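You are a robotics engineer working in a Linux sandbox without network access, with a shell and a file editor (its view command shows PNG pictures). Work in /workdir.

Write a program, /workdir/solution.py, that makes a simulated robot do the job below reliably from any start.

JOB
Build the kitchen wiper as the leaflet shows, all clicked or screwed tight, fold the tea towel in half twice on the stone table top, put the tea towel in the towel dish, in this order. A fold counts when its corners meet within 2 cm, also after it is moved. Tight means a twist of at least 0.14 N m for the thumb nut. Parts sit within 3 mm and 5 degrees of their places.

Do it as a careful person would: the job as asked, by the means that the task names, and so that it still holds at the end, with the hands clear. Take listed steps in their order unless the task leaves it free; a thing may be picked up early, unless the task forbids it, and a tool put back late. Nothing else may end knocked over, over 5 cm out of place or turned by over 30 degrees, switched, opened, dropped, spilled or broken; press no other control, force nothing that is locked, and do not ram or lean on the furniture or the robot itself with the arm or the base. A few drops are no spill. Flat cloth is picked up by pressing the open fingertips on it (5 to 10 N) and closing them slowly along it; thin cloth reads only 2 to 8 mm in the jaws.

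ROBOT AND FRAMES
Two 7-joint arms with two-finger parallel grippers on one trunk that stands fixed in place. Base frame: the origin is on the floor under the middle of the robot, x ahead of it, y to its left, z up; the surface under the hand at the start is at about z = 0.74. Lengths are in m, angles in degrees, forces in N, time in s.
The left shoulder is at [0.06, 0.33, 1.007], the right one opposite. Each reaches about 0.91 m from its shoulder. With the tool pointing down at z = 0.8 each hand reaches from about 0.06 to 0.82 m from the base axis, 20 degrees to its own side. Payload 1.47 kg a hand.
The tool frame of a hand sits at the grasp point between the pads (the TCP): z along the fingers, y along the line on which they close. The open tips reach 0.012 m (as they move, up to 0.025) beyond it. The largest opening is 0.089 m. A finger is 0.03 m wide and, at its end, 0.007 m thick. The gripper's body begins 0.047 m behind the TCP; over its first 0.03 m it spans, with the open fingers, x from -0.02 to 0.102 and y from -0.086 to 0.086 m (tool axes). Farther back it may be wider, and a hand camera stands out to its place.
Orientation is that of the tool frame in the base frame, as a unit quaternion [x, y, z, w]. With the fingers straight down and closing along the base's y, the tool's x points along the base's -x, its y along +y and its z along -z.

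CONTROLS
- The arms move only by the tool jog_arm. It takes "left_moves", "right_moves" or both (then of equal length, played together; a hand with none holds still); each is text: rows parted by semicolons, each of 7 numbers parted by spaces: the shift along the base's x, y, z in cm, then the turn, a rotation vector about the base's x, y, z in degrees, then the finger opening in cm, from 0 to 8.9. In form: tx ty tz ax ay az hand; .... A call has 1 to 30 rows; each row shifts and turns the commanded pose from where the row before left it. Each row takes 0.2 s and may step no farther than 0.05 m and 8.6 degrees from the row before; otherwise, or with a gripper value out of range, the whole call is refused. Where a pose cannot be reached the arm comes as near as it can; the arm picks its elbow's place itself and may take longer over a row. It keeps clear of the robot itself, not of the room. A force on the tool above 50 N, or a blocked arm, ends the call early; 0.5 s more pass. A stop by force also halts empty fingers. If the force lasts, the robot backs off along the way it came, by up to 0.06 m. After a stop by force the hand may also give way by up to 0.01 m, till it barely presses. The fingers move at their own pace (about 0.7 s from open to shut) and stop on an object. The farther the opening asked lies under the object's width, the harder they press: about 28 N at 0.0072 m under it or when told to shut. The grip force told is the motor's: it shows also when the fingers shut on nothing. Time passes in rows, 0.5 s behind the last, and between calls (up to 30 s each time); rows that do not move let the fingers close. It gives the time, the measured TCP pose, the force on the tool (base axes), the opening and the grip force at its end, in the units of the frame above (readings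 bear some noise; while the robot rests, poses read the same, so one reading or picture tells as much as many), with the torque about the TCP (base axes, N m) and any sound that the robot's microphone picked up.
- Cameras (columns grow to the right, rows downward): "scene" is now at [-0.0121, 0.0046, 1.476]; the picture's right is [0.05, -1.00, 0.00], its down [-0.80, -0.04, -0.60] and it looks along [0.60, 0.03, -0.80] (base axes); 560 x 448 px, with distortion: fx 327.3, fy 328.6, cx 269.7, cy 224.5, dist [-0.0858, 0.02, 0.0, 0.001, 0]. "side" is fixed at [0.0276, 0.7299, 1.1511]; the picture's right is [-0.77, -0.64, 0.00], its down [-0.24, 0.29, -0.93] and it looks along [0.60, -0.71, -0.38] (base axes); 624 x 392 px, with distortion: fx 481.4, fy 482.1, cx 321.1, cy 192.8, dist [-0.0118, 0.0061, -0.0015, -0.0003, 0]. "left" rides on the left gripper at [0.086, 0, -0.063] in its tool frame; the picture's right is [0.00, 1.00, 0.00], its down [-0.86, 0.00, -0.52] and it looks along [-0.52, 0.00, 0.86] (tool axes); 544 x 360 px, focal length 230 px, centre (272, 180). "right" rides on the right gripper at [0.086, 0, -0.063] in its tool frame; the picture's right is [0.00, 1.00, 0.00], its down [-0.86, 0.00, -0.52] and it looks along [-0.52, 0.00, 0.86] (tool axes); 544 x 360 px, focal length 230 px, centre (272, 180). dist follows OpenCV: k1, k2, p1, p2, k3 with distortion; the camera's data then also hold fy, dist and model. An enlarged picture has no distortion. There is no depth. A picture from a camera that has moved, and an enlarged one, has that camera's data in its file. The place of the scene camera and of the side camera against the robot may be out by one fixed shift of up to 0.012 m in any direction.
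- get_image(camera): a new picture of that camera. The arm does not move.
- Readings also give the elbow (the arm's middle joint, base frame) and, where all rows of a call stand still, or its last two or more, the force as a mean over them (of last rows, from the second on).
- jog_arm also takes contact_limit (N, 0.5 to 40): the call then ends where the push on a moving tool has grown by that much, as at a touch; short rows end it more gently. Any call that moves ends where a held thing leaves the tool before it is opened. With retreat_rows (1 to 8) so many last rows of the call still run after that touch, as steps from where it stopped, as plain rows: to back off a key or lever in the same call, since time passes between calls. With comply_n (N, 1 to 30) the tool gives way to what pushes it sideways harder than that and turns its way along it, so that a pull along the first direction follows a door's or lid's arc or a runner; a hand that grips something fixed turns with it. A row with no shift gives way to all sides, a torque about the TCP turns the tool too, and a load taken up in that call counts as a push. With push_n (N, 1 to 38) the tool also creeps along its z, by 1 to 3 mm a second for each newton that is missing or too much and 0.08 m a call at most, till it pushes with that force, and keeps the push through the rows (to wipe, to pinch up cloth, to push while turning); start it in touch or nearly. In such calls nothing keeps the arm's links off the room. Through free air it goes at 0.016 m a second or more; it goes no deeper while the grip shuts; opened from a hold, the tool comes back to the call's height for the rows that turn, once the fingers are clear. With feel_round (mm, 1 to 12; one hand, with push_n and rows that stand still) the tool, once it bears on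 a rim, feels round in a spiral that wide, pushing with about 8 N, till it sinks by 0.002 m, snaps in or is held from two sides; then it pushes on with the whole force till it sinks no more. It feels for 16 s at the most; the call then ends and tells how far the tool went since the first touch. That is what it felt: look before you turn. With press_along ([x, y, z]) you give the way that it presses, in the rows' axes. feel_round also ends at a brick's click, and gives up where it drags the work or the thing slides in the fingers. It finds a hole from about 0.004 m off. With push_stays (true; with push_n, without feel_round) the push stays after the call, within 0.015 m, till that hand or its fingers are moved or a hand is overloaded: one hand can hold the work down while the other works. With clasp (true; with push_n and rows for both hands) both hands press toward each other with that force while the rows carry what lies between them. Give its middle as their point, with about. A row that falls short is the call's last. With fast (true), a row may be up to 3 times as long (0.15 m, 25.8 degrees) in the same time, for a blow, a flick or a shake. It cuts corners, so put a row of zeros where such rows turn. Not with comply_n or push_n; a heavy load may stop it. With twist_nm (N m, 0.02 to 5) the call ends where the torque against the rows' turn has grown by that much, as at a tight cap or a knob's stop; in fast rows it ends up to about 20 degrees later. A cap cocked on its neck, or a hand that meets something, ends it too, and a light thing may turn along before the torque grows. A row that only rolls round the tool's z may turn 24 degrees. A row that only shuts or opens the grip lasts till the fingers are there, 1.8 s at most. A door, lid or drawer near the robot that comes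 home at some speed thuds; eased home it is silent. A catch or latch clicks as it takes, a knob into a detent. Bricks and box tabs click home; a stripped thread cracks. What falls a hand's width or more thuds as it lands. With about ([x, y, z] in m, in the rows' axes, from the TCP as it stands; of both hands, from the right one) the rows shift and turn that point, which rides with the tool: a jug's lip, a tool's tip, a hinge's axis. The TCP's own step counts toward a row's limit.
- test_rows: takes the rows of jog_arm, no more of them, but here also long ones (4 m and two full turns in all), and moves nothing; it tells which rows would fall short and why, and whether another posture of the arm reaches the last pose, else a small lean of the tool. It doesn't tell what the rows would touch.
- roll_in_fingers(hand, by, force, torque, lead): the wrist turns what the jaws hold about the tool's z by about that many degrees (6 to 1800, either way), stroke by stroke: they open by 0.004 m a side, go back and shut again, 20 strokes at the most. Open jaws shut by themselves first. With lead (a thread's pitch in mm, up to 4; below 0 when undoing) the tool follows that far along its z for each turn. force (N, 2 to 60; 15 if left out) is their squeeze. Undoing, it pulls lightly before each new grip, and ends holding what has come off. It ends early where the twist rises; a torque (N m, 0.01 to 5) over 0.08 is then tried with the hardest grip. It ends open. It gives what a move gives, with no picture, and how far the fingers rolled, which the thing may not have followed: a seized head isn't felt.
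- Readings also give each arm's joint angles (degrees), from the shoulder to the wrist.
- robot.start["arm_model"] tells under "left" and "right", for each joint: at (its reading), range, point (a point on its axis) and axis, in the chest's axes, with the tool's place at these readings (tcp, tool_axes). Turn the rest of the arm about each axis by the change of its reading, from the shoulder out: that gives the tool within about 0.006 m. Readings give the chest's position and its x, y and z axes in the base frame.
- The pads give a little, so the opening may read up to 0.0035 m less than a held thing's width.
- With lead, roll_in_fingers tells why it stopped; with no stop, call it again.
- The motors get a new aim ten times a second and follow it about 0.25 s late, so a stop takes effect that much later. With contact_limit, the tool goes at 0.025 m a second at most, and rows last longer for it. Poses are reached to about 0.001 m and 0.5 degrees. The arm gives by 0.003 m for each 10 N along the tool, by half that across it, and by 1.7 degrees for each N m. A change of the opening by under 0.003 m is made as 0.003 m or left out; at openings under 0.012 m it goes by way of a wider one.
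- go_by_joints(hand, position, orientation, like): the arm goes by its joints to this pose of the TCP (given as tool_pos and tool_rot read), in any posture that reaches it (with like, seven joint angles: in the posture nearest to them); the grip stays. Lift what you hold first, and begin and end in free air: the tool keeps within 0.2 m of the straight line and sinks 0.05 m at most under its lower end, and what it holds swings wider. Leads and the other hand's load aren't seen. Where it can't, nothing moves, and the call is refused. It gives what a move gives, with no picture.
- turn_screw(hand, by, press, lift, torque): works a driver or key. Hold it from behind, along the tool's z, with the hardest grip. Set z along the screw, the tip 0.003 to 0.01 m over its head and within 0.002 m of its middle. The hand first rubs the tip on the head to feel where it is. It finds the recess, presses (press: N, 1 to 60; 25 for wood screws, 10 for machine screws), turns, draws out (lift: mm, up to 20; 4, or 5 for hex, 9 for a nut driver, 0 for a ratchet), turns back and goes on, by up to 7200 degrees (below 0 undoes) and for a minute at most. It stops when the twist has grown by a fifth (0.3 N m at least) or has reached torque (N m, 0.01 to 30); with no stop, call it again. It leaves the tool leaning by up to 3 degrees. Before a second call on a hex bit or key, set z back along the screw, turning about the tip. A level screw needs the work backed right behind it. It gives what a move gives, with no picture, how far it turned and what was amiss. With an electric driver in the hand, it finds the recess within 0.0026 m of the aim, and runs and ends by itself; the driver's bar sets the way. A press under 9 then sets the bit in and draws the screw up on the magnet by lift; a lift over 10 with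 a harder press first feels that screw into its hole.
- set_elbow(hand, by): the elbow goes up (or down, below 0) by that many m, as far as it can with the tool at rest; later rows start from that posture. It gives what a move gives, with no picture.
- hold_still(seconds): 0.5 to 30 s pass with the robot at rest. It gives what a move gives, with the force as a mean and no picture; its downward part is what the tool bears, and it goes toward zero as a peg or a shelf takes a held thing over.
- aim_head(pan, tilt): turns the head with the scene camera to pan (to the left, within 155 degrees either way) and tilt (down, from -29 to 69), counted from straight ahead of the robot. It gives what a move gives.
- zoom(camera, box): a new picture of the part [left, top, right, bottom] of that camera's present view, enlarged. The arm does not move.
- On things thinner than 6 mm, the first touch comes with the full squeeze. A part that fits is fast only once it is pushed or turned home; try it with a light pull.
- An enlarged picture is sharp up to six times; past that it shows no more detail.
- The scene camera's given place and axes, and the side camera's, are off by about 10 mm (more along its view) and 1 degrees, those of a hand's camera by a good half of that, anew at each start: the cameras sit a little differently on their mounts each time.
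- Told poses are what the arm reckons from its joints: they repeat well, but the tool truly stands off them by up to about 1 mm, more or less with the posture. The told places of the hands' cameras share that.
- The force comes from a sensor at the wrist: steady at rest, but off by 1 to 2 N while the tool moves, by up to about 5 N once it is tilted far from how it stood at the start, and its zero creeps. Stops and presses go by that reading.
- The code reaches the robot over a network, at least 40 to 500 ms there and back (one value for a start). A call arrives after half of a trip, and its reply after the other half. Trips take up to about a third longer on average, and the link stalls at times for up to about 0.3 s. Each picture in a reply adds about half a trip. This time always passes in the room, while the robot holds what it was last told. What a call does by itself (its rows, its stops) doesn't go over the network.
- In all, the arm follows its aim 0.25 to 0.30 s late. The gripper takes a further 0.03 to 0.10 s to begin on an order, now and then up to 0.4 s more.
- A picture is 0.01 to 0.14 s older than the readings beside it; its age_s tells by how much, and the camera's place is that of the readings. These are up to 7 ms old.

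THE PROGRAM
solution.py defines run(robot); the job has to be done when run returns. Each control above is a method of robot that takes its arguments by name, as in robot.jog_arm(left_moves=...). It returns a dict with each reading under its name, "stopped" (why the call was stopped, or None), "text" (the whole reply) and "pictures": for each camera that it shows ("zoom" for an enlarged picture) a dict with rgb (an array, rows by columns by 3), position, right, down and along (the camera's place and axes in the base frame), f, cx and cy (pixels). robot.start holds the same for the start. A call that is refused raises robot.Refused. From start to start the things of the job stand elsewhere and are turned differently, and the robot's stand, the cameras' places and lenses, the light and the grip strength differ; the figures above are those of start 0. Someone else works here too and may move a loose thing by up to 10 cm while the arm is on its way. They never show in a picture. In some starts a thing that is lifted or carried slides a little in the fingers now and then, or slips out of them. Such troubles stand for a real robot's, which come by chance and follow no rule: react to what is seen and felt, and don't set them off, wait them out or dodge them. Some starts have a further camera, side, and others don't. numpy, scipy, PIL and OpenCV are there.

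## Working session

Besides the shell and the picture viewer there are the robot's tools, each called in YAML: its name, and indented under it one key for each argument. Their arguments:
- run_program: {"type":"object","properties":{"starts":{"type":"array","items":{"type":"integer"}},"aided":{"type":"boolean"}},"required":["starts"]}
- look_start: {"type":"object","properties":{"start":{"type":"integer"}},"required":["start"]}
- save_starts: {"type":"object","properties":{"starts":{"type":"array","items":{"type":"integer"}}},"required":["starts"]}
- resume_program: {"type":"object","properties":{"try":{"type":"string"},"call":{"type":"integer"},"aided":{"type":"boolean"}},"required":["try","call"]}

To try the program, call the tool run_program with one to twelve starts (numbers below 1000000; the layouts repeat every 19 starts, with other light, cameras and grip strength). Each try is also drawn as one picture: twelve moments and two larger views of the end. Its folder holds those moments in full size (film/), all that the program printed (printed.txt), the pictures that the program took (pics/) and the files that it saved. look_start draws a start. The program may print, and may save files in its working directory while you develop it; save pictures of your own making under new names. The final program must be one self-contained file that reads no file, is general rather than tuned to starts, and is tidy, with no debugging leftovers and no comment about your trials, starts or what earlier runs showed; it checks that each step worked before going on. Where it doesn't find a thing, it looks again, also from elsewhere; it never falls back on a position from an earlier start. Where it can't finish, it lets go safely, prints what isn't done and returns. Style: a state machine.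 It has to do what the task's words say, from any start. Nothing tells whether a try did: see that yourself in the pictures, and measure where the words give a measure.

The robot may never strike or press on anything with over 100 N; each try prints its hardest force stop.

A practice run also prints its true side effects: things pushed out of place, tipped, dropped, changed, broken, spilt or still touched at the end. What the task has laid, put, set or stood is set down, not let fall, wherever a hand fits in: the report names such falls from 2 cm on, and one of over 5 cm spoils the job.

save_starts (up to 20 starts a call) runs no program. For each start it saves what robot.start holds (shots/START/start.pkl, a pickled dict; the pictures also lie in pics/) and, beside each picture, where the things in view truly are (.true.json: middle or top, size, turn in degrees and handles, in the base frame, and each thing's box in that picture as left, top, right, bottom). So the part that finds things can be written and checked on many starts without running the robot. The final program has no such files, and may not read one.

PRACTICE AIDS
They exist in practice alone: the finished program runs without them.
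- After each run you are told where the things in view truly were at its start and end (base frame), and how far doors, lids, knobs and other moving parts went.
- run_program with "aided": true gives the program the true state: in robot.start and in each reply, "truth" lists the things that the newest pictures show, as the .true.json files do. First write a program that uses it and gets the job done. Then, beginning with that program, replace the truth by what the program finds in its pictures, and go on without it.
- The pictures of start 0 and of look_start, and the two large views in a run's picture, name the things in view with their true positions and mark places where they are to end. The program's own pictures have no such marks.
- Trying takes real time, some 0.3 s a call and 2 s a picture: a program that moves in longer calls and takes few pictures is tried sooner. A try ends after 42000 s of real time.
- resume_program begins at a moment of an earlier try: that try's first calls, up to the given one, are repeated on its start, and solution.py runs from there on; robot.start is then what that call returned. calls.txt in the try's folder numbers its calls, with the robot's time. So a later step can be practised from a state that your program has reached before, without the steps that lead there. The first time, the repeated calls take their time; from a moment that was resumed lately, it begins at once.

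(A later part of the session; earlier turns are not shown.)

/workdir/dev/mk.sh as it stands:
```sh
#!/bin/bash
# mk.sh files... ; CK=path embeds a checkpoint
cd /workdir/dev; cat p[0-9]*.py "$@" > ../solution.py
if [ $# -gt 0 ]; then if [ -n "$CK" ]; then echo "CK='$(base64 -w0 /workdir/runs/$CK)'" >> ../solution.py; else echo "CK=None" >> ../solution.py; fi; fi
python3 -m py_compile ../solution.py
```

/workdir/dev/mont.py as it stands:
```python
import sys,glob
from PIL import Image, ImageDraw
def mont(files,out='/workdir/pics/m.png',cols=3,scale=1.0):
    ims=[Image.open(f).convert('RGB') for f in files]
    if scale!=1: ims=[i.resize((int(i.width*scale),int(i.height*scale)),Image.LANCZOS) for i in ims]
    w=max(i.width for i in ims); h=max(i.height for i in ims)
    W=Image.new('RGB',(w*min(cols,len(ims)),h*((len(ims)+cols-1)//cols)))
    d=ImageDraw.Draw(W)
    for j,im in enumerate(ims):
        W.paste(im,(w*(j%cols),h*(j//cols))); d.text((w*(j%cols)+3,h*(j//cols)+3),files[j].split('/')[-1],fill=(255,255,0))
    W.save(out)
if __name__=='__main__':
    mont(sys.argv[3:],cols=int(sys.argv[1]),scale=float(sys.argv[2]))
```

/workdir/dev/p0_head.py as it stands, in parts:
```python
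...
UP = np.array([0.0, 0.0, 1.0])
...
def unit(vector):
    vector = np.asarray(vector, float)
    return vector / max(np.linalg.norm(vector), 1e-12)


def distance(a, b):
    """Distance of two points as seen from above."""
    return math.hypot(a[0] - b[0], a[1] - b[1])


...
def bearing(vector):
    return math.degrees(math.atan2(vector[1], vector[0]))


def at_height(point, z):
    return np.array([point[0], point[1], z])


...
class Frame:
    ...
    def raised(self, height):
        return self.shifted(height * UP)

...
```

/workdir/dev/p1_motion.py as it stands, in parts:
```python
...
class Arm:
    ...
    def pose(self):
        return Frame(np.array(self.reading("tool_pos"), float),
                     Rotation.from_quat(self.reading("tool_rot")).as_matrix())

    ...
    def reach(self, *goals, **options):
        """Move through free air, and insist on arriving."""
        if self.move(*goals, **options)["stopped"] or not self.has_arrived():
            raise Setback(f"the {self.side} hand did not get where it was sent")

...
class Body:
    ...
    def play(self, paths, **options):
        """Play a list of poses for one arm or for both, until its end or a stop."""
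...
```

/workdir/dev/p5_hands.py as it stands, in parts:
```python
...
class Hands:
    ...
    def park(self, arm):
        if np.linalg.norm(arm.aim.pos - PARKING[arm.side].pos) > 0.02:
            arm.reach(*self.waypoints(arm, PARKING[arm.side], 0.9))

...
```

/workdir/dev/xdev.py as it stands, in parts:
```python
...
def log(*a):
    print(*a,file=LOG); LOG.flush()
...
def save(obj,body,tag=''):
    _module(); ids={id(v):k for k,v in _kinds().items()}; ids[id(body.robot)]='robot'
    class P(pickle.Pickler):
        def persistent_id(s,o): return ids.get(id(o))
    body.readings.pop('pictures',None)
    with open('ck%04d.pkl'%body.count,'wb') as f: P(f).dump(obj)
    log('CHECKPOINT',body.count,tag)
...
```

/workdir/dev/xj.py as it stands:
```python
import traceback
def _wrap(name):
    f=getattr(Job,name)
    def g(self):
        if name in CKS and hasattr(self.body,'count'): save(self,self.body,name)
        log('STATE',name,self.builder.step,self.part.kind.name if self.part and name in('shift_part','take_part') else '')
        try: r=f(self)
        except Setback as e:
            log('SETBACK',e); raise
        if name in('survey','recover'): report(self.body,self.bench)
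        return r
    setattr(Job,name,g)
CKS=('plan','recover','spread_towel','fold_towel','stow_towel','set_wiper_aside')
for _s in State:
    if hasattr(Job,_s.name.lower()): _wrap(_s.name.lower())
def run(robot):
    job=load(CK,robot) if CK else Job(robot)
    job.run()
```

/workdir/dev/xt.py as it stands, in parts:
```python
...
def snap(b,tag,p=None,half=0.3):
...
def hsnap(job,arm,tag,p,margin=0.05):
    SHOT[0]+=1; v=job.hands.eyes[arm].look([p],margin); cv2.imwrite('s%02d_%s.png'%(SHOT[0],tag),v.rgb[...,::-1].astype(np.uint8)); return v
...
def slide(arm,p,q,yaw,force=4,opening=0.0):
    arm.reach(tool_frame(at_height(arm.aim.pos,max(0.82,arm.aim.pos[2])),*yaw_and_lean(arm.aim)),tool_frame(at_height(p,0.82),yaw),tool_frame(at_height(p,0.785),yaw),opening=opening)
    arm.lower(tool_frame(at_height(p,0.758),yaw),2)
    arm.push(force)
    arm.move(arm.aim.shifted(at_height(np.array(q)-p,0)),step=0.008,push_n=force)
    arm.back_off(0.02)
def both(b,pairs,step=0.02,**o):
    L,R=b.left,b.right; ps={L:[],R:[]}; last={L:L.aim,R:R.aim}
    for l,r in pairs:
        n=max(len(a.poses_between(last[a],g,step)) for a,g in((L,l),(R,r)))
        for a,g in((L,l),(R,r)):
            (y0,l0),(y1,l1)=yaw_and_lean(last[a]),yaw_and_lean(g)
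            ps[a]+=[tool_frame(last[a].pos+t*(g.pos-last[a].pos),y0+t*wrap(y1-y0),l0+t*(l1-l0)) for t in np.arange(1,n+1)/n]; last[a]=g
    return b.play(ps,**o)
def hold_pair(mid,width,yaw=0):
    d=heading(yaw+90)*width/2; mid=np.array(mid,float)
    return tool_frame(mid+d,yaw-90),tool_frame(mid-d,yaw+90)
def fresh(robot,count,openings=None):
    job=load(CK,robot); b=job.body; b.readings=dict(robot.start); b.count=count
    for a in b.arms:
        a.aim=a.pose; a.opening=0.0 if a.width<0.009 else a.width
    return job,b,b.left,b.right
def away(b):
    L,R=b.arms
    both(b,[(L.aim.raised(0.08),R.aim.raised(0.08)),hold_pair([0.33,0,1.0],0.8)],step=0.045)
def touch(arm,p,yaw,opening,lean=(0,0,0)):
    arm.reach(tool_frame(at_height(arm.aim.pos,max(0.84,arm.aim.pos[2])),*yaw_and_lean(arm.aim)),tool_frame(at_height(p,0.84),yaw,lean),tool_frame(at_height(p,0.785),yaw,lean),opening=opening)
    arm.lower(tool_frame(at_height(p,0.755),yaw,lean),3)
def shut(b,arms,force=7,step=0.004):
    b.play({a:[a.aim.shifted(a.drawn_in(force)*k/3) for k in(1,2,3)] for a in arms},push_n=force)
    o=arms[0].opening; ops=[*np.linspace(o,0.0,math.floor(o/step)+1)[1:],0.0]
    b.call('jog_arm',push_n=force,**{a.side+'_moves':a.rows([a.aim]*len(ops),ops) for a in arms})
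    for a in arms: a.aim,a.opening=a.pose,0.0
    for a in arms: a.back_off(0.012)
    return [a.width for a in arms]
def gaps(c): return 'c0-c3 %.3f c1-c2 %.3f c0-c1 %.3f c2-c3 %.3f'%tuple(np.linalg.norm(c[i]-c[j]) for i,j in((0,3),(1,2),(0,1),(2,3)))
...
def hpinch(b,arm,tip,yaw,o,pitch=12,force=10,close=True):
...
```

```bash
cd /workdir/dev; cat p5_hands.py p8_survey.py p9_job.py
```

```text
# ---------------------------------------------------------------- picking up and putting down

TRAVEL_Z = 0.83
HOVER = 0.045
SQUEEZE, JAW_PLAY = 0.008, 0.013
PARKING = {"left": tool_frame([0.36, 0.42, 1.05], 100), "right": tool_frame([0.36, -0.45, 1.05], 100)}
NEAREST, SPARE_REACH = 0.21, 0.008


def hand_blocks(opening):
    """Boxes that hold the whole hand with its camera, in the tool frame."""
    half, tip = opening / 2 / MM, tip_length(opening) / MM
    blocks = [block((-20, 102), (-45, 45), (-77, -47)), block((-42, 110), (-55, 55), (-250, -77))]
    for side, (thickness, top, bottom) in itertools.product(
            (-1, 1), ((7.5, tip - 22, tip), (15, tip - 45, tip - 22), (32, -77, tip - 45))):
        blocks.append(block((-15, 15), (side * half, side * (half + thickness)), (top, bottom)))
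    return blocks


def hand_gaps(tool, opening, points):
    """How far the points that are near the hand lie from it."""
    near = points[np.hypot(*(points - tool.pos)[:, :2].T) < 0.25]
    return np.append(gaps_to_boxes(tool.local(near), hand_blocks(opening)), 0.1)


def can_take(arm, tool, spare=SPARE_REACH):
    return arm.spare_reach(tool) > spare and distance(tool.pos, arm.shoulder) > NEAREST


def grips(arm, kind):
    return -min(4, kind.grip_width / 2) < arm.width / MM - kind.grip_width < 2


@dataclass
class Grasp:
    """A way to grip a part: the hand, its pose, and the part's frame as seen from the tool."""

    part: Part
    arm: Arm
    tool: Frame
    held: Frame
    opening: float
    cost: float
    fits: bool = False

    def tool_for(self, frame):
        return frame @ self.held.inverse()

    @property
    def frame(self):
        """Where the held part is now."""
        return self.arm.pose @ self.held


def grasp_pose(part, yaw, lean, along):
    """The tool's pose with its lowest edge just over the table and the part between the pads."""
    kind = part.kind
    point = part.middle + along * MM * heading(yaw)
    tool = tool_frame(np.zeros(3), yaw, lean_towards(yaw + 180, lean))
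    corner = tool.world([-0.015, 0, tip_length(kind.grip_width * MM)])
    place = at_height(point, part.frame.pos[2] + kind.grip_floor * MM) + 0.015 * (1 - lean / 45) * heading(yaw)
    return tool.shifted(place - corner)


class Hands:
    """Moves the hands over the table, and parts with them."""

    def __init__(self, body, bench):
        self.body, self.bench = body, bench
        self.eyes = {arm: Eye(arm) for arm in body.arms}
        self.load = None

    def waypoints(self, arm, goal, height):
        start = Frame(at_height(arm.aim.pos, max(height, arm.aim.pos[2])), arm.aim.axes)
        end = Frame(at_height(goal.pos, max(height, goal.pos[2])), goal.axes)
        leaflet = self.bench.leaflet
        poses = [arm.aim, start, *(map(leaflet.kept_away, (start, end)) if leaflet else ()), end, goal]
        return [pose for before, pose in zip(poses, poses[1:-1])
                if np.linalg.norm(pose.pos - before.pos) > 2 * MM] + [goal]

    def park(self, arm):
        if np.linalg.norm(arm.aim.pos - PARKING[arm.side].pos) > 0.02:
            arm.reach(*self.waypoints(arm, PARKING[arm.side], 0.9))

    def go(self, arm, goal, opening=None):
        """Travel with an empty hand, above everything on the table."""
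        self.park(self.body.other(arm))
        first, *others = self.waypoints(arm, goal, TRAVEL_Z)
        if others and arm.aim.pos[2] < TRAVEL_Z - 0.025:
            arm.reach(first)
            arm.reach(*others, opening=opening)
        else:
            arm.reach(first, *others, opening=opening)

    def grasps(self, part, arm, awkward=False):
        """The grasps that the arm can reach without touching anything else, best first.

        An awkward grasp may lean, take the part off its middle or brush the towel.
        """
        kind, obstacles, found = part.kind, self.bench.obstacles(part, towel=not awkward), []
        obstacles = obstacles[np.hypot(*(obstacles - part.middle)[:, :2].T) < (0.25 if awkward else 0.15)]
        yaws = range(0, 360, 10) if kind.is_round else [part.frame.yaw + kind.grip_yaw + turn for turn in (0, 180)]
        ways = [(lean, along) for lean in range(0, 61, 5) for along in kind.grip_offsets
                if lean == 0 or along == 0 or kind.grip_offsets is ALONG_BAR] if awkward else [(0, 0)]
        for yaw, (lean, along) in itertools.product(yaws, ways):
            tool = grasp_pose(part, yaw, lean, along)
            if not (can_take(arm, tool) and can_take(arm, tool.raised(HOVER), 0.0)):
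                continue
            for play in (JAW_PLAY, JAW_PLAY / 2):
                opening = kind.grip_width * MM + play
                gap = hand_gaps(tool, opening, obstacles).min()
                if gap > 2 * MM:
                    frame = Frame.level(part.frame.pos, yaw) if kind.is_round else part.frame
                    brushed = np.sum(hand_gaps(tool, opening, self.bench.towel) < 2 * MM)
                    cost = (max(0, 8 - gap / MM) + (JAW_PLAY - play) / MM + lean / 3 + abs(along) / 10
                            + brushed / 3 + abs(arm.roll(tool) - 180) / 90)
                    found.append(Grasp(part, arm, tool, tool.inverse() @ frame, opening, cost))
        return sorted(found, key=lambda grasp: grasp.cost)

    def look_at(self, arm, part, shape, blinds=()):
        """Measure a part anew from where the hand is, searching round it if it has been moved."""
        blinds = [*blinds, *self.bench.blinds]
        for _ in range(2):
            view = self.eyes[arm].look(part.frame.world(shape.points), 0.012)
            frame = follow_shape(shape, part.frame, view, ON_TABLE, blinds)
            part.frame = frame or self.search(arm, part, blinds)
            if frame:
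                break

    def search(self, arm, part, blinds):
        """The frame of the part of that kind nearest to where it was, other than those known elsewhere."""
        span = 0.14 if part.kind.is_round else 0.3
        found = [new for view in self.eyes[arm].look_round()
                 for new in find_parts(view, [part.kind], part.middle - span, part.middle + span, blinds)
                 if new.merit > (0.6 if part is self.bench.work else 0.8)
                 and not any(other.covers(new.middle) for other in self.bench.things if other is not part)]
        if not found:
            raise Lost(f"the {part.kind.name} is no longer where it was")
        new = min(found, key=lambda new: distance(new.middle, part.middle))
        if part.kind.reversible and abs(wrap(new.frame.yaw - part.frame.yaw)) > 90:
            return new.frame @ Frame.level([0, 0, 0], 180)
        return new.frame

    def pick(self, part, choose):
        """Look at the part from just above, grip it and check the grip; `choose` gives the grasp."""
        grasp = choose(part)
        for _ in range(4):
            self.go(grasp.arm, grasp.tool.raised(HOVER), grasp.opening)
            self.look_at(grasp.arm, part, part.kind.shape)
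            before, grasp = grasp, choose(part)
            if grasp.arm is before.arm and np.linalg.norm(grasp.tool.pos - before.tool.pos) < 0.008 \
                    and np.linalg.norm(rotation_vector(grasp.tool.axes @ before.tool.axes.T)) < 25:
                break
        else:
            raise Lost(f"the {part.kind.name} does not stay where it is")
        arm = grasp.arm
        arm.reach(grasp.tool.raised(HOVER - 0.008), opening=grasp.opening)
        if arm.lower(grasp.tool, 5) > 2 * MM:
            raise Lost(f"the fingers met something on their way to the {part.kind.name}")
        arm.stay(opening=max(0.0, part.kind.grip_width * MM - SQUEEZE))
        if not grips(arm, part.kind):
            raise Lost(f"the fingers missed the {part.kind.name}")
        part.frame = grasp.tool @ grasp.held
        x, _, z = arm.pose.local(part.frame.pos)
        grasp.held = Frame(np.array([x, grasp.held.pos[1], z]), grasp.held.axes)
        self.load = grasp
        self.move_load(arm.poses_between(arm.aim, arm.aim.raised(0.008), 0.005))
        if not part.kind.is_round:
            self.measure_hold()

    def move_load(self, poses):
        grasp = self.load
        stopped = self.body.play({grasp.arm: poses})["stopped"]
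        if not grips(grasp.arm, grasp.part.kind):
            grasp.part.frame = Frame.level(at_height(grasp.frame.pos, TABLE_Z), grasp.frame.yaw)
            raise Lost(f"the {grasp.part.kind.name} slipped out of the fingers")
        if stopped or not grasp.arm.has_arrived():
            raise Setback(f"the {grasp.part.kind.name} did not get where it was carried")

    def measure_hold(self):
        """Measure how the held part sits between the fingers; it may have slid.

        A round part looks the same whether it has slid down or sideways, so it is gripped anew then.
        """
        grasp = self.load
        kind = grasp.part.kind
        view = self.eyes[grasp.arm].look(grasp.frame.world(kind.close_shape.points), 0.008)
        freedom = (2, 2, 0, 0, 0, 0) if kind.is_round else (2, 2, 0.7, 1, 1, 1)
        frame = follow_shape(kind.close_shape, grasp.frame, view, freedom, least_merit=0.45)
        if frame is None or (kind.is_round and distance(frame.pos, grasp.frame.pos) > 2 * MM):
            raise Setback(f"the {kind.name} does not sit well in the fingers")
        grasp.held = grasp.arm.pose.inverse() @ frame

    def carry(self, frame):
        """Carry the held part to this frame, only just above whatever lies under its way."""
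        grasp = self.load
        arm, kind, goal = grasp.arm, grasp.part.kind, grasp.tool_for(frame)
        obstacles = self.bench.obstacles(grasp.part, sheet=False)
        tree = spatial.cKDTree(obstacles[:, :2])
        fingertips = block((-15, 15), (-kind.grip_width / 2 - 8, kind.grip_width / 2 + 8), (24,))
        load = np.vstack([grasp.held.world(kind.tops[::7]), fingertips])
        floor = arm.aim.pos[2] - ((arm.aim @ grasp.held).pos[2] - TABLE_Z)
        poses = [arm.aim] + arm.path(self.waypoints(arm, goal, 0.0), 0.02)
        tops = [obstacles[list(set().union(*tree.query_ball_point(pose.world(load)[:, :2], 0.014))), 2]
                .max(initial=TABLE_Z) for pose in poses]
        heights = np.array(tops) + floor - TABLE_Z + 0.008
        heights[0] = max(heights[0], arm.aim.pos[2])
        heights = ndimage.maximum_filter1d(heights, 3)
        poses = [Frame(at_height(pose.pos, z), pose.axes) for pose, z in zip(poses, heights)]
        poses = [arm.aim, poses[0], *poses, poses[-1], goal]
        self.move_load([row for a, b in zip(poses, poses[1:]) for row in arm.poses_between(a, b, 0.03)])

    def let_go(self):
        grasp, self.load = self.load, None
        grasp.arm.stay(opening=max(grasp.part.kind.grip_width * MM + JAW_PLAY / 2, 0.013))

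    def put_down(self, frame):
        """Set the held part down on the table."""
        grasp = self.load
        self.carry(frame.raised(0.01))
        grasp.arm.lower(grasp.tool_for(frame).raised(-0.5 * MM), 4)
        grasp.part.frame = frame
        self.let_go()
        grasp.arm.reach(grasp.arm.aim.raised(HOVER))

    def get_clear(self, arm):
        """Set down whatever is caught in the fingers, and rise from the table."""
        if arm.holds_something:
            arm.lower(Frame(at_height(arm.aim.pos, TABLE_Z + tip_length(arm.width)), arm.aim.axes), 4)
            arm.stay(opening=max(arm.width + JAW_PLAY / 2, 0.013))
        if arm.pose.pos[2] < TRAVEL_Z:
            arm.back_off(TRAVEL_Z - arm.pose.pos[2])


# ---------------------------------------------------------------- looking over the table

FORWARD = lean_towards(0, 20)
LEFT_LOOKOUTS = [tool_frame([0.36, 0.08, 1.08], 0), tool_frame([0.60, 0.10, 1.08], 130, FORWARD),
                 tool_frame([0.64, 0.33, 1.08], 215, FORWARD), tool_frame([0.36, 0.42, 1.08], -20)]
RIGHT_LOOKOUTS = [tool_frame([0.38, -0.42, 1.08], 20), tool_frame([0.62, -0.25, 1.08], 180, FORWARD / 2),
                  tool_frame([0.52, -0.06, 1.0], 110)]


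class Surveyor:
    """Finds out where everything lies, and how the hand cameras sit."""

    def __init__(self, hands):
        self.hands, self.bench = hands, hands.bench
        self.left, self.right = hands.body.arms

    def tour(self, arm, lookouts):
        views = []
        for lookout in lookouts:
            self.hands.go(arm, lookout, WIDE_OPEN)
            views += self.hands.eyes[arm].look_round()
        return views

    def sightings(self, views, kinds, blinds, freedom=ON_TABLE):
        low = (self.bench.front or PARTS_LOW[0], PARTS_LOW[1])
        return [(part, view.pixel_size(part.middle)) for view in views
                for part in find_parts(view, kinds, low, TABLE_HIGH, blinds, freedom)]

    def first_look(self):
        """Work out the left camera's mount, the leaflet's place and the table's edge."""
        bench, eye = self.bench, self.hands.eyes[self.left]
        self.right.take_posture(PARKING["right"])
        self.left.take_posture(LEFT_LOOKOUTS[0])
        views = self.tour(self.left, LEFT_LOOKOUTS)
        rough = merged(self.sightings(views, (HANDLE, BAR, HEAD), (), (30, 30, 15, 0, 0, 20)))
        rough = [Part(part.kind, Frame.level(at_height(part.frame.pos, TABLE_Z), part.frame.yaw)) for part in rough]
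        eye.error = mount_error(rough, views)
        views = eye.corrected(views)
        bench.leaflet = Leaflet.find(views)
        bench.front = table_edge(views, (TABLE_LOW[0], -0.6), (0.56, 0.5), 0, 1) + 0.01
        self.find_parts(views, 0)
        used = bench.obstacles()[:, 1].max()
        bench.left_end = max(used, table_edge(views, (bench.front, used + 0.01), (bench.front + 0.32, 0.9), 1, -1) - 0.05)
        log("survey", eye.error.pos * 1000, rotation_vector(eye.error.axes))
        long_parts = [part for part in bench.things if not part.kind.is_round]
        near = min((part for part in long_parts if part.kind is not STRIP), key=lambda part: abs(distance(part.middle, self.left.shoulder) - 0.45))
        close = []
        for roll in (300, 220, 140, 60):
            pose = tool_frame(at_height(near.middle, 0.85), self.left.azimuth(near.middle) + roll)
            self.hands.go(self.left, bench.leaflet.kept_away(pose))
            close.append(eye.look(near.frame.world(near.kind.shape.points), 0.01))
        eye.error = mount_error(long_parts, views + close * 2)
        log("close", eye.error.pos * 1000, rotation_vector(eye.error.axes))
        views = eye.corrected(views)
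        for part in long_parts:
            part.frame = fit_shape(part.kind.shape, part.frame, views, blinds=bench.blinds)[0]
        eye = self.hands.eyes[self.right]
        right_views = self.tour(self.right, RIGHT_LOOKOUTS)
        eye.error = mount_error(long_parts, right_views, measured=True)
        log("right", eye.error.pos * 1000, rotation_vector(eye.error.axes))
        right_views = eye.corrected(right_views)
        bench.towel = carved(right_views, towel_mask, (0.005, 0.02, 0.035, 0.05), bench.blinds)
        bench.dish = carved(right_views, dish_mask, (0.02, 0.05), bench.blinds)

    def look_again(self, step):
        """Find the work and the parts that are left anew; the right hand looks too if one is missing."""
        views = self.tour(self.left, LEFT_LOOKOUTS)
        self.find_parts(views, step)
        if len(self.bench.parts) < len(SEATS) - step:
            self.find_parts(views + self.tour(self.right, RIGHT_LOOKOUTS), step)

    def find_parts(self, views, step):
        bench = self.bench
        for kind in WORK_KINDS[step:step + 2]:
            works = merged(self.sightings(views, [kind], bench.blinds), 0.8 if kind is HEAD else 0.6)
            if works:
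                break
        else:
            raise Lost(f"the {WORK_KINDS[step].name} was not found")
        bench.work = Part(WORK_KINDS[step], works[0].frame)
        needed = [seat.kind for seat in SEATS[step:]]
        parts = merged(self.sightings(views, set(needed), bench.blinds + works[0].solids * (kind is not HEAD)))
        bench.parts = [part for kind in KINDS
                       for part in [part for part in parts if part.kind is kind][:needed.count(kind)]]


# ---------------------------------------------------------------- the state machine

State = enum.Enum("State", "SURVEY PLAN SHIFT_PART LAY_PART_DOWN MOVE_WORK TAKE_PART FIT_PART PRESS_PART SCREW_PART CHECK_PART "
                           "RECOVER FIND_ON_WORK SET_WIPER_ASIDE DONE GIVE_UP")
MAX_SETBACKS = 6


class Job:
    """Each state is the method of its name; it returns the next state or raises a Setback."""

    def __init__(self, robot):
        self.body, self.bench = Body(robot), Bench()
        self.hands = Hands(self.body, self.bench)
        self.surveyor, self.builder = Surveyor(self.hands), Builder(self.hands)
        self.state = State.SURVEY
        self.surveyed = False
        self.part = None
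        self.setbacks = 0

    def run(self):
        while self.state not in (State.DONE, State.GIVE_UP):
            try:
                self.state = getattr(self, self.state.name.lower())()
            except Setback as setback:
                print(f"Setback in {self.state.name}: {setback}.")
                self.setbacks += 1
                self.state = State.RECOVER if self.setbacks <= MAX_SETBACKS else State.GIVE_UP
        print(self.state.name)

    def survey(self):
        self.surveyor.first_look()
        self.surveyed = True
        return State.PLAN

    def plan(self):
        """Choose what to do next for the current step of the leaflet."""
        builder, bench = self.builder, self.bench
        if builder.step == len(SEATS):
            return State.SET_WIPER_ASIDE
        if builder.site is None:
            builder.choose_site()
        on_site = builder.work_is_on_site()
        wanted = builder.next_part()
        blocking = [part for part in builder.in_the_way(builder.site)
                    if not (part is wanted and (on_site or part.kind is HANDLE))]
        if blocking:
            self.part = blocking[0]
            return State.SHIFT_PART
        if not on_site:
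            return State.MOVE_WORK
        self.part = wanted
        return State.TAKE_PART

    def shift_part(self):
        self.hands.pick(self.part, self.builder.fetching_grasp)
        return State.LAY_PART_DOWN

    def lay_part_down(self):
        self.hands.put_down(self.builder.free_spot(self.hands.load))
        return State.PLAN

    def move_work(self):
        self.builder.move_work()
        return State.PLAN

    def take_part(self):
        self.hands.pick(self.part, self.builder.best_grasp)
        return State.FIT_PART if self.hands.load.fits else State.LAY_PART_DOWN

    def fit_part(self):
        builder, arm = self.builder, self.builder.arm
        for _ in range(3):
            if builder.insert(builder.bring()):
                break
            arm.back_off(0.02)
        else:
            raise Setback(f"the {self.part.kind.name} does not go on")
        self.bench.parts.remove(self.part)
        if self.part.kind is NUT:
            return State.SCREW_PART
        self.hands.let_go()
        arm.back_off(0.03)
        return State.PRESS_PART if self.part.kind in SNAP_KINDS and not builder.snapped else State.CHECK_PART

    def press_part(self):
        if not self.builder.press_home():
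            raise Setback(f"the {self.builder.seat.kind.name} did not snap in")
        return State.CHECK_PART

    def screw_part(self):
        builder = self.builder
        builder.screw_down()
        builder.arm.back_off(0.025)
        excess = builder.feel_top()
        builder.arm.back_off(0.03)
        if abs(excess) > 2 * MM:
            raise Setback("the thumb nut is stuck above its place")
        return State.CHECK_PART

    def check_part(self):
        builder, bench = self.builder, self.bench
        height = builder.height_on_seat()
        if height is None or abs(height) > 3 * MM:
            raise Lost(f"the {builder.seat.kind.name} is not in its place")
        builder.step += 1
        bench.work.kind = WORK_KINDS[builder.step]
        moved = builder.site is None or distance(bench.work.frame.pos, builder.site.pos) > 0.02
        builder.site = None if moved or builder.step == HANDLE_STEP else bench.work.frame
        self.setbacks = 0
        return State.PLAN

    def set_wiper_aside(self):
        self.builder.set_aside()
        return State.DONE

    def recover(self):
        """Empty the hands safely and look at everything again."""
        self.empty_hands()
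        if not self.surveyed:
            return State.SURVEY
        self.surveyor.look_again(self.builder.step)
        self.builder.site = None
        return State.FIND_ON_WORK if self.builder.part_is_unaccounted_for() else State.PLAN

    def empty_hands(self):
        hands = self.hands
        try:
            if hands.load and grips(hands.load.arm, hands.load.part.kind):
                hands.put_down(hands.load.part.frame)
        finally:
            hands.load = None
            for arm in self.body.arms:
                hands.get_clear(arm)

    def find_on_work(self):
        """A part that is no longer on the table may already sit on the work."""
        builder, kind = self.builder, self.builder.seat.kind
        builder.go_to_seat()
        if builder.height_on_seat() is None:
            raise Lost(f"a {kind.name} is missing")
        self.body.sounds.clear()
        return State.SCREW_PART if kind is NUT else State.PRESS_PART if kind in SNAP_KINDS else State.CHECK_PART


def run(robot):
    Job(robot).run()
```

View /workdir/start0/pics/000_scene.png

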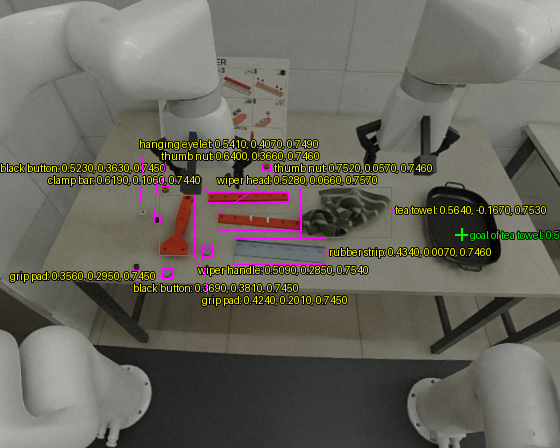

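```bash
cd /workdir/runs; ls; ls 033_start6 032_start6; grep -h TOWEL 032_start6/log.txt | tail -2; grep -v -e get_image -e ' zoom ' 033_start6/log.txt | cut -c1-220
```

```text
002_start7
003_start16
004_start17
005_start16
006_start1
006_start11
006_start15
006_start17
006_start4
006_start7
007_start12
007_start16
007_start18
007_start4
008_start16
009_start16
010_start16
011_start16
012_start16
013_start16
014_start16
015_start16
016_start16
017_start16
018_start16
019_start16
020_start16
021_start16
021_start2
021_start3
021_start8
022_start13
022_start16
022_start2
022_start3
022_start7
022_start8
023_start16
024_start16
025_start0
025_start1
025_start10
025_start11
025_start12
025_start14
025_start15
025_start17
025_start4
025_start5
025_start6
025_start9
026_start6
027_start6
028_start6
029_start6
030_start6
031_start6
032_start6
033_start6
034_start6
035_start6
036_start6
037_start6
038_start6
039_start6
032_start6:
calls.txt
ck0524.pkl
film
film.png
log.txt
pics
printed.txt
s01_touch.png
s02_free.png
solution.py

033_start6:
calls.txt
ck0548.pkl
ck0563.pkl
film
film.png
log.txt
pics
printed.txt
s01_start.png
s02_pinched.png
s03_up.png
s04_fold1.png
s05_pinchR.png
s06_up.png
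s07_fold2.png
solution.py
TOWEL touch [[0.315, 0.166, 0.741], [0.306, -0.086, 0.742], [0.38, -0.116, 0.993], [0.389, 0.108, 0.982]] {'centre': [0.372, 0.024, 0.861], 'corners': [[0.378, 0.16, 0.781], [0.315, 0.166, 0.741], [0.306, -0.086, 0.742], [0.38, -0.116, 0.993]], 'top_z': 1.007, 'lies_open': 0.25}
TOWEL free [[0.357, 0.178, 0.741], [0.33, -0.073, 0.742], [0.667, -0.116, 0.741], [0.691, 0.111, 0.741]] {'centre': [0.516, 0.03, 0.742], 'corners': [[0.691, 0.111, 0.741], [0.357, 0.178, 0.741], [0.33, -0.073, 0.742], [0.667, -0.116, 0.741]], 'top_z': 0.754, 'lies_open': 0.95}
TOWEL start [[0.357, 0.178, 0.741], [0.33, -0.073, 0.742], [0.667, -0.116, 0.741], [0.691, 0.111, 0.741]] {'centre': [0.516, 0.03, 0.742], 'corners': [[0.691, 0.111, 0.741], [0.357, 0.178, 0.741], [0.33, -0.073, 0.742], 
527 t830.8 jog_ l 14  [0.5334 0.134  0.7844] y-95.8 l0.0 F [ 0.3  0.3 -0.4] Tz -0.01 g 0.0343 0.1 
528 t832.6 jog_ l 6 {'contact_limit': 3} [0.5336 0.1336 0.7664] y-95.8 l0.1 F [0.4 0.  0.7] Tz 0.0 g 0.0343 0.1 stopped in row 6 (left hand): TOUCH
529 t836.2 jog_ r 15  [ 0.5119 -0.0668  0.7855] y84.1 l0.2 F [0.2 0.4 0.5] Tz 0.0 g 0.0343 0.1 
530 t838.1 jog_ r 7 {'contact_limit': 3} [ 0.5116 -0.0678  0.767 ] y84.1 l0.2 F [0.  0.2 1.3] Tz 0.0 g 0.0343 0.0 stopped in row 6 (right hand): TOUCH
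531 t839.4 jog_ l 3 {'push_n': 7} [0.5336 0.1333 0.7663] y-96.2 l0.3 F [-1.3  0.9  8. ] Tz 0.0 g 0.0348 0.9 
531 t839.4 jog_ r 3 {'push_n': 7} [ 0.5123 -0.0674  0.7665] y84.1 l0.2 F [-0.8 -0.1  6.9] Tz 0.0 g 0.0348 0.5 
532 t847.3 jog_ l 9 {'push_n': 7} [0.5333 0.1323 0.7666] y-96.3 l0.6 F [ 0.1 -0.9  6.9] Tz 0.0 g 0.0027 13.3 
532 t847.3 jog_ r 9 {'push_n': 7} [ 0.5121 -0.0662  0.7666] y84.0 l0.4 F [-0.7  1.2  6.8] Tz 0.01 g 0.0024 6.3 
533 t848.2 jog_ l 1  [0.532  0.1332 0.7736] y-96.5 l0.2 F [ 0.1 -1.5 -0.6] Tz -0.01 g 0.0027 13.5 
534 t849.0 jog_ l 1  [0.5325 0.1331 0.7782] y-95.8 l0.7 F [ 0.4 -1.4 -0.3] Tz -0.01 g 0.0027 12.8 
535 t849.9 jog_ r 1  [ 0.5108 -0.068   0.774 ] y84.1 l0.1 F [ 0.1  1.4 -0.1] Tz 0.0 g 0.0024 6.2 
536 t850.8 jog_ r 1  [ 0.5123 -0.0668  0.7789] y84.1 l0.4 F [-0.1  0.7  0.1] Tz 0.0 g 0.0024 6.6 
[0.0027, 0.0024]
TOWEL pinched [[0.378, 0.174, 0.741], [0.351, -0.077, 0.742], [0.66, -0.117, 0.741], [0.686, 0.122, 0.741]] {'centre': [0.521, 0.028, 0.744], 'corners': [[0.686, 0.122, 0.741], [0.378, 0.174, 0.741], [0.351, -0.077, 0.74
539 t854.0 jog_ l 10  [0.5332 0.1346 0.965 ] y-96.2 l0.2 F [ 0.3 -2.7 -0.1] Tz 0.0 g 0.0027 12.7 
539 t854.0 jog_ r 10  [ 0.5114 -0.067   0.9649] y83.7 l0.1 F [ 0.4  2.8 -0.4] Tz 0.0 g 0.0024 5.7 
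TOWEL up [[0.533, 0.158, 0.779], [0.499, -0.084, 0.774], [0.512, -0.099, 0.781], [0.535, 0.141, 0.782]] {'centre': [0.522, 0.03, 0.863], 'corners': [[0.54, 0.157, 0.813], [0.533, 0.158, 0.779], [0.501, -0.091, 0.863], [0
542 t856.0 jog_ l 3  [0.5497 0.1016 0.9646] y-89.7 l0.2 F [ 0.4 -2.  -0.4] Tz -0.02 g 0.0027 12.9 
542 t856.0 jog_ r 3  [ 0.5498 -0.1009  0.9649] y89.8 l0.0 F [ 0.   1.8 -0.2] Tz -0.01 g 0.0024 6.3 
543 t857.5 jog_ l 4  [0.55   0.1019 0.9644] y-89.7 l0.2 F [ 0.2 -2.3 -0.3] Tz -0.02 g 0.0027 12.6 
543 t857.5 jog_ r 4  [ 0.5496 -0.1007  0.965 ] y89.7 l0.1 F [ 0.   2.5 -0.1] Tz -0.01 g 0.0024 6.3 
544 t863.3 jog_ l 25  [0.3405 0.1019 0.7713] y-89.7 l0.2 F [ 0.2 -2.1  0.3] Tz -0.02 g 0.0027 12.9 
544 t863.3 jog_ r 25  [ 0.3393 -0.1005  0.7722] y89.7 l0.1 F [0.2 2.  0.2] Tz 0.01 g 0.0024 6.2 
545 t865.6 jog_ l 2  [0.3393 0.1021 0.7713] y-89.7 l0.2 F [ 0.4  0.1 -0.2] Tz 0.0 g 0.0348 0.1 
545 t865.6 jog_ r 2  [ 0.3399 -0.1012  0.7721] y89.7 l0.1 F [0.  0.2 0.2] Tz 0.01 g 0.0343 0.1 
546 t868.4 jog_ l 10  [0.3292 0.401  0.9985] y-89.7 l0.2 F [ 0.4 -0.1 -0.1] Tz -0.01 g 0.0348 0.0 
546 t868.4 jog_ r 10  [ 0.3292 -0.3995  1.0001] y89.8 l0.3 F [0.1 0.2 0.1] Tz 0.0 g 0.0343 0.1 
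TOWEL fold1 [[0.496, 0.122, 0.741], [0.486, -0.129, 0.744], [0.5, -0.137, 0.741], [0.497, 0.107, 0.743]] {'centre': [0.413, -0.006, 0.742], 'corners': [[0.5, -0.137, 0.741], [0.496, 0.122, 0.741], [0.325, 0.119, 0.752], 
c0-c3 0.015 c1-c2 0.016 c0-c1 0.251 c2-c3 0.244
CHECKPOINT 548 fold1
549 t873.2 jog_ r 17  [ 0.4068 -0.0069  0.7856] y179.0 l0.3 F [-0.1  0.5  0.3] Tz -0.01 g 0.0397 0.0 
550 t875.1 jog_ r 7 {'contact_limit': 3} [ 0.4073 -0.0064  0.7669] y179.0 l0.3 F [0.6 0.  1.7] Tz 0.0 g 0.0397 0.3 stopped in row 6 (right hand): TOUCH
551 t876.4 jog_ r 3 {'push_n': 7} [ 0.4075 -0.0064  0.7666] y179.0 l0.3 F [-0.2 -0.2  7.7] Tz -0.01 g 0.0397 0.5 
552 t884.3 jog_ r 11 {'push_n': 7} [ 0.4077 -0.0067  0.7671] y179.0 l0.2 F [0.1 0.  6.3] Tz 0.0 g 0.0024 9.9 
553 t885.1 jog_ r 1  [ 0.406  -0.008   0.7753] y179.0 l0.2 F [0.1 0.1 0. ] Tz 0.0 g 0.0024 10.4 
554 t886.0 jog_ r 1  [ 0.4076 -0.0064  0.7791] y179.0 l0.3 F [ 0.  -0.2  0. ] Tz 0.0 g 0.0024 9.6 
[0.0024]
556 t888.9 jog_ r 10  [ 0.4083 -0.0064  0.9148] y179.0 l0.3 F [ 0.   0.1 -0.3] Tz 0.0 g 0.0024 9.8 
TOWEL up [[0.492, 0.12, 0.741], [0.451, -0.13, 0.744], [0.463, 0.024, 0.766], [0.448, 0.039, 0.776]] {'centre': [0.416, 0.0, 0.802], 'corners': [[0.492, 0.12, 0.741], [0.421, 0.122, 0.743], [0.357, -0.11, 0.765], [0.451,
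559 t894.1 jog_ r 20  [ 0.4078 -0.1669  0.7777] y179.0 l0.4 F [0.  0.4 0.3] Tz 0.0 g 0.0024 10.1 
560 t895.6 jog_ r 2  [ 0.4077 -0.1668  0.7777] y179.0 l0.4 F [0.  0.3 0.1] Tz 0.0 g 0.0405 0.0 
561 t899.1 jog_ l 14  [0.3292 0.4009 0.998 ] y-89.7 l0.1 F [ 0.6  0.2 -0.2] Tz 0.0 g 0.0348 0.1 
561 t899.1 jog_ r 14  [ 0.3292 -0.3992  1.0009] y90.2 l0.0 F [0.  0.1 0. ] Tz 0.0 g 0.0405 0.1 
TOWEL fold2 [[0.525, 0.05, 0.741], [0.453, -0.154, 0.741], [0.496, -0.064, 0.748], [0.462, -0.062, 0.745]] {'centre': [0.419, -0.087, 0.751], 'corners': [[0.525, 0.05, 0.741], [0.478, 0.053, 0.746], [0.329, -0.134, 0.741
c0-c3 0.129 c1-c2 0.100 c0-c1 0.216 c2-c3 0.034
CHECKPOINT 563 fold2
```

```bash
cd /workdir/dev; sed -n '/^def run/,$p' ../runs/033_start6/solution.py | tail -30 | cut -c1-220 | grep -v '^CK'; python3 mont.py 3 0.9 ../runs/033_start6/s[0-9]*.png
```

```text
    arm.reach(tool_frame(at_height(arm.aim.pos,max(0.84,arm.aim.pos[2])),*yaw_and_lean(arm.aim)),tool_frame(at_height(p,0.84),yaw,lean),tool_frame(at_height(p,0.785),yaw,lean),opening=opening)
    arm.lower(tool_frame(at_height(p,0.755),yaw,lean),3)
def shut(b,arms,force=7,step=0.004):
    b.play({a:[a.aim.shifted(a.drawn_in(force)*k/3) for k in(1,2,3)] for a in arms},push_n=force)
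    o=arms[0].opening; ops=[*np.linspace(o,0.0,math.floor(o/step)+1)[1:],0.0]
    b.call('jog_arm',push_n=force,**{a.side+'_moves':a.rows([a.aim]*len(ops),ops) for a in arms})
    for a in arms: a.aim,a.opening=a.pose,0.0
    for a in arms: a.back_off(0.012)
    return [a.width for a in arms]
def gaps(c): return 'c0-c3 %.3f c1-c2 %.3f c0-c1 %.3f c2-c3 %.3f'%tuple(np.linalg.norm(c[i]-c[j]) for i,j in((0,3),(1,2),(0,1),(2,3)))
def run(robot):
    job,b,L,R=fresh(robot,524)
    c=snap(b,'start',(0.5,0,0.74))
    across=unit(c[0]-c[1]); along=np.array([across[1],-across[0],0]); yaw=bearing(along)
    pl=c[0]+0.18*along-0.025*across; pr=c[1]+0.18*along+0.025*across
    touch(L,pl,yaw-90,0.035); touch(R,pr,yaw+90,0.035); log(shut(b,[L,R]))
    c=snap(b,'pinched',(0.5,0,0.74))
    w=distance(pl,pr); m=(pl+pr)/2
    both(b,[hold_pair(at_height(m,0.965),w,yaw)]); snap(b,'up',(0.5,0,0.84))
    both(b,[hold_pair([0.55,0,0.965],w)]); b.play({L:[L.aim]*4,R:[R.aim]*4})
    both(b,[hold_pair([0.38,0,0.795],w),hold_pair([0.34,0,0.772],w)],step=0.012)
    L.opening=R.opening=0.035; b.play({L:[L.aim]*2,R:[R.aim]*2})
    away(b); c=snap(b,'fold1',(0.45,0,0.74),0.2); log(gaps(c)); save(job,b,'fold1')
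    across=unit(c[0]-c[1]+c[3]-c[2]); along=np.array([across[1],-across[0],0]); yaw=bearing(across)
    p=c.mean(axis=0)-0.088*along
    touch(R,p,yaw+90,0.04); log(shut(b,[R])); hsnap(job,R,'pinchR',R.pose.pos-0.03*UP,0.1)
    R.reach(R.aim.raised(0.135),step=0.015); c=snap(b,'up',(0.5,0,0.84),0.2)
    R.reach(R.aim.shifted([0,-0.12,-0.12]),R.aim.shifted([0,-0.16,-0.137]),step=0.012)
    R.stay(2,opening=0.04); away(b); c=snap(b,'fold2',(0.45,-0.1,0.74),0.2); log(gaps(c)); save(job,b,'fold2')
```

View /workdir/pics/m.png

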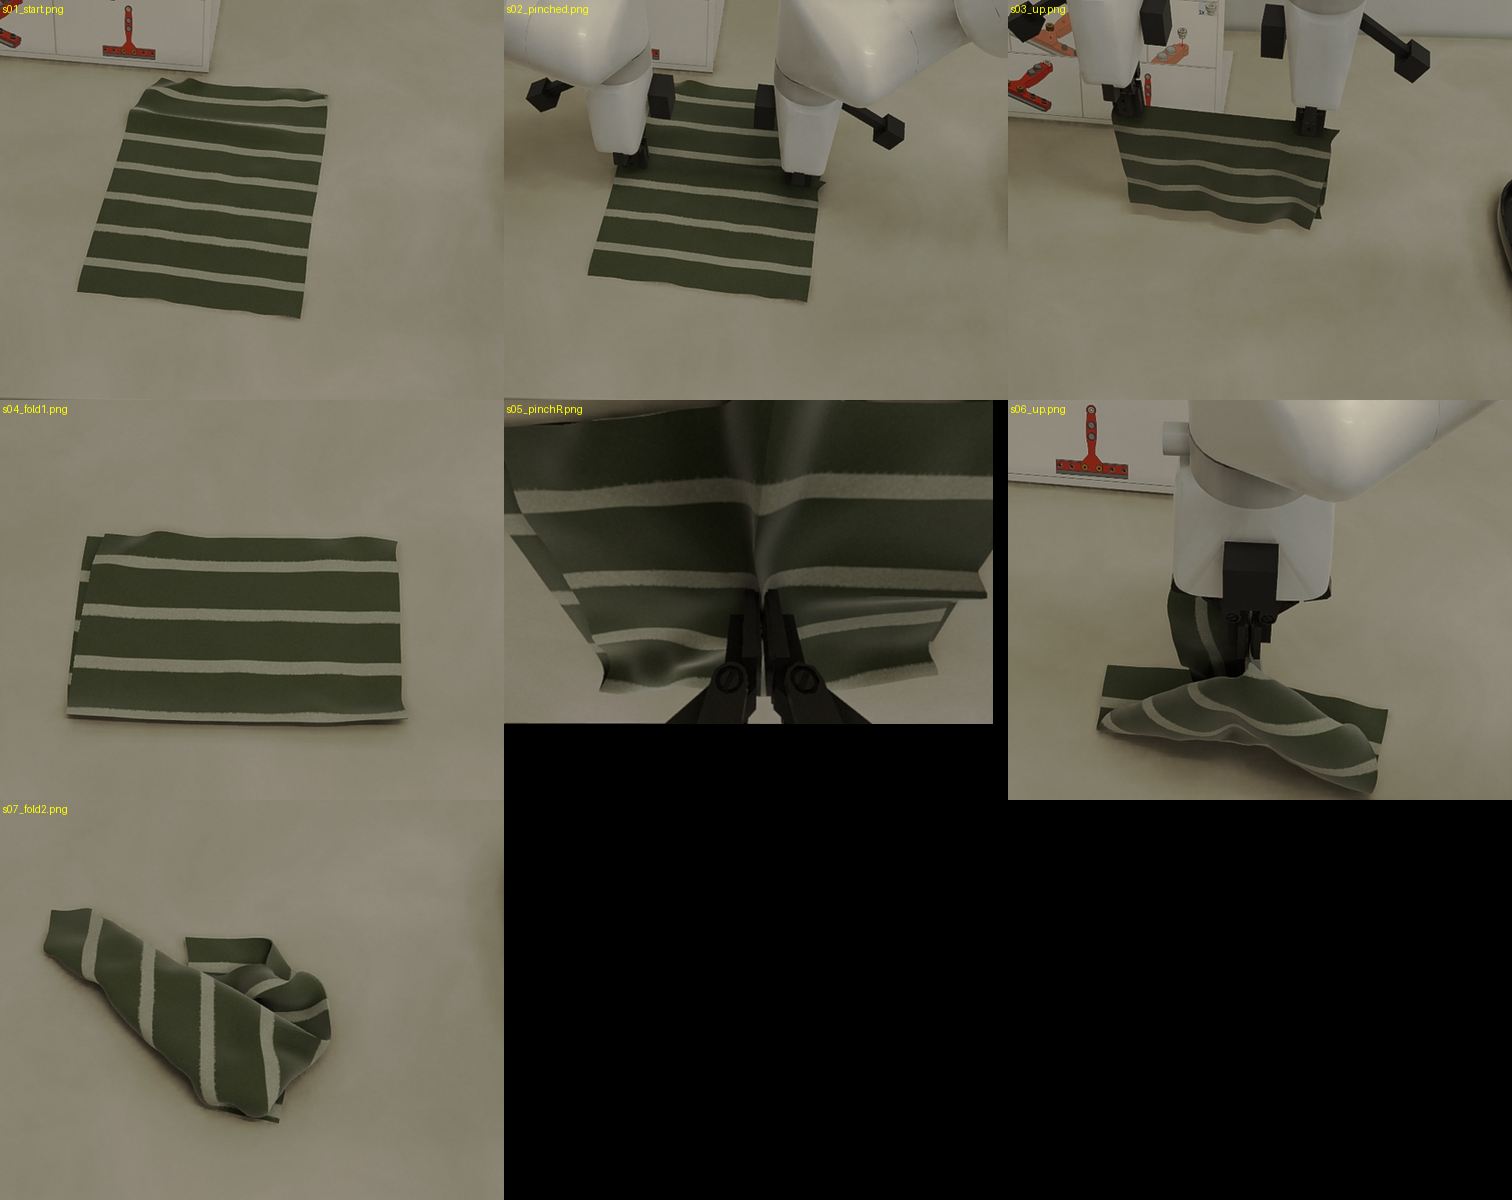

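```bash
cd /workdir/dev; cat > xe.py <<'EOF'
def run(robot):
    job,b,L,R=fresh(robot,524)
    c=snap(b,'start',(0.5,0,0.74))
    slide(R,c[3]+[-0.02,-0.02,0],c[3]+[-0.005,0.01,0],150,force=3)
    job.hands.park(R)
    c=snap(b,'flat',(0.5,0,0.74))
    n=(c[0]+c[1])/2; f=(c[2]+c[3])/2; along=unit(at_height(f-n,0)); yaw=bearing(along)
    pl=n+0.025*along; pr=f-0.025*along
    touch(L,pl,yaw,0.035); touch(R,pr,yaw+180,0.035); log(shut(b,[L,R]))
    w=distance(pl,pr); m=(pl+pr)/2
    both(b,[hold_pair(at_height(m,0.915),w,yaw+90)]); 
    both(b,[hold_pair(at_height([0.52,0],0.915),w,y) for y in np.linspace(yaw+90,0,5)[1:]]); b.play({L:[L.aim]*4,R:[R.aim]*4}); snap(b,'up',(0.5,0,0.84))
    both(b,[hold_pair([0.40,0,0.795],w),hold_pair([0.365,0,0.772],w)],step=0.012)
    L.opening=R.opening=0.035; b.play({L:[L.aim]*2,R:[R.aim]*2})
    away(b); c=snap(b,'fold1',(0.45,0,0.74),0.2); log(gaps(c)); save(job,b,'fold1')
    along=unit(at_height(c[2]+c[3]-c[0]-c[1],0)); inward=np.array([-along[1],along[0],0]); inward*=np.sign(inward[0]); yaw=bearing(inward)
    crease=c.mean(axis=0)-0.124*inward
    hpinch(b,R,crease+0.004*inward,yaw,0.05); hsnap(job,R,'pinchR',R.pose.pos-0.03*UP+0.05*inward,0.1); snap(b,'pinched',(0.45,0,0.74),0.2)
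    R.reach(R.aim.raised(0.03),step=0.01); snap(b,'up3',(0.45,0,0.74),0.2); hsnap(job,R,'up3',R.pose.pos-0.05*UP+0.05*inward,0.1); save(job,b,'up3')
    R.reach(R.aim.raised(0.2),step=0.015); c=snap(b,'up',(0.45,0,0.84),0.2); log(gaps(c))
EOF
CK=026_start6/ck0470.pkl ./mk.sh xdev.py xj.py xt.py xe.py
```

```text
(no output)
```

resume_program:
  try: "032_start6"
  call: 524
  aided: true

```text
start 6: the program crashed; ended at 832 s after 3 calls; force stops 0; side effects: none; picture: runs/040_start6/film.png
truly, at the start (base frame, m): wiper head middle [0.381, 0.098, 0.757], turned 94.0 degrees; rubber strip middle [0.311, 0.15, 0.746], turned -90.0 degrees; clamp bar middle [0.536, 0.048, 0.744], turned 89.0 degrees; wiper handle middle [0.462, 0.379, 0.754], turned -92.0 degrees; black button middle [0.578, 0.269, 0.745], turned -177.0 degrees; black button middle [0.315, 0.471, 0.745], turned 37.0 degrees; black button middle [0.312, 0.308, 0.745], turned 93.0 degrees; black button middle [0.659, 0.348, 0.745], turned -73.0 degrees; thumb nut middle [0.661, 0.491, 0.746], turned 47.0 degrees; thumb nut middle [0.298, 0.386, 0.746], turned -62.0 degrees; grip pad middle [0.251, 0.221, 0.745], turned -22.0 degrees; grip pad middle [0.521, 0.232, 0.745], turned 87.0 degrees; hanging eyelet middle [0.622, 0.299, 0.749], turned 33.0 degrees; tea towel middle [0.495, -0.135, 0.755], its own corners [[0.447, -0.034, 0.741], [0.415, -0.105, 0.741], [0.559, -0.286, 0.741], [0.616, -0.106, 0.741]], 41% lying open; stone table top top [0.59, 0.0, 0.74], turned -90.0 degrees; towel dish top [0.483, -0.445, 0.744], turned -84.0 degrees
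truly, at the end (base frame, m): wiper head middle [0.377, 0.402, 0.757], turned 179.0 degrees; rubber strip middle [0.377, 0.398, 0.753], turned -1.0 degrees; clamp bar middle [0.377, 0.402, 0.755], turned 179.0 degrees; wiper handle middle [0.378, 0.495, 0.755], turned 0.0 degrees; black button middle [0.445, 0.4, 0.765], turned -128.0 degrees; black button middle [0.485, 0.399, 0.765], turned 45.0 degrees; black button middle [0.309, 0.403, 0.765], turned 159.0 degrees; black button middle [0.269, 0.404, 0.765], turned -45.0 degrees; thumb nut middle [0.401, 0.401, 0.77], turned 77.0 degrees; thumb nut middle [0.353, 0.402, 0.77], turned -17.0 degrees; grip pad middle [0.379, 0.539, 0.769], turned 68.0 degrees; grip pad middle [0.378, 0.503, 0.769], turned 156.0 degrees; hanging eyelet middle [0.379, 0.587, 0.756], turned 102.0 degrees; tea towel middle [0.516, 0.03, 0.742], its own corners [[0.357, 0.178, 0.741], [0.33, -0.073, 0.742], [0.667, -0.116, 0.741], [0.691, 0.111, 0.741]], 95% lying open; stone table top top [0.59, 0.0, 0.74], turned -90.0 degrees; towel dish top [0.483, -0.445, 0.744], turned -84.0 degrees
Traceback (most recent call last):
  File "solution.py", line 2157, in run
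    slide(R,c[3]+[-0.02,-0.02,0],c[3]+[-0.005,0.01,0],150,force=3)
    ~~~~~^^^^^^^^^^^^^^^^^^^^^^^^^^^^^^^^^^^^^^^^^^^^^^^^^^^^^^^^^
  File "solution.py", line 2056, in slide
    arm.reach(tool_frame(at_height(arm.aim.pos,max(0.82,arm.aim.pos[2])),*yaw_and_lean(arm.aim)),tool_frame(at_height(p,0.82),yaw),tool_frame(at_height(p,0.785),yaw),opening=opening)
    ~~~~~~~~~^^^^^^^^^^^^^^^^^^^^^^^^^^^^^^^^^^^^^^^^^^^^^^^^^^^^^^^^^^^^^^^^^^^^^^^^^^^^^^^^^^^^^^^^^^^^^^^^^^^^^^^^^^^^^^^^^^^^^^^^^^^^^^^^^^^^^^^^^^^^^^^^^^^^^^^^^^^^^^^^^^^^^^^^^
  File "solution.py", line 233, in reach
    raise Setback(f"the {self.side} hand did not get where it was sent")
<run_path>.Setback: the right hand did not get where it was sent
```

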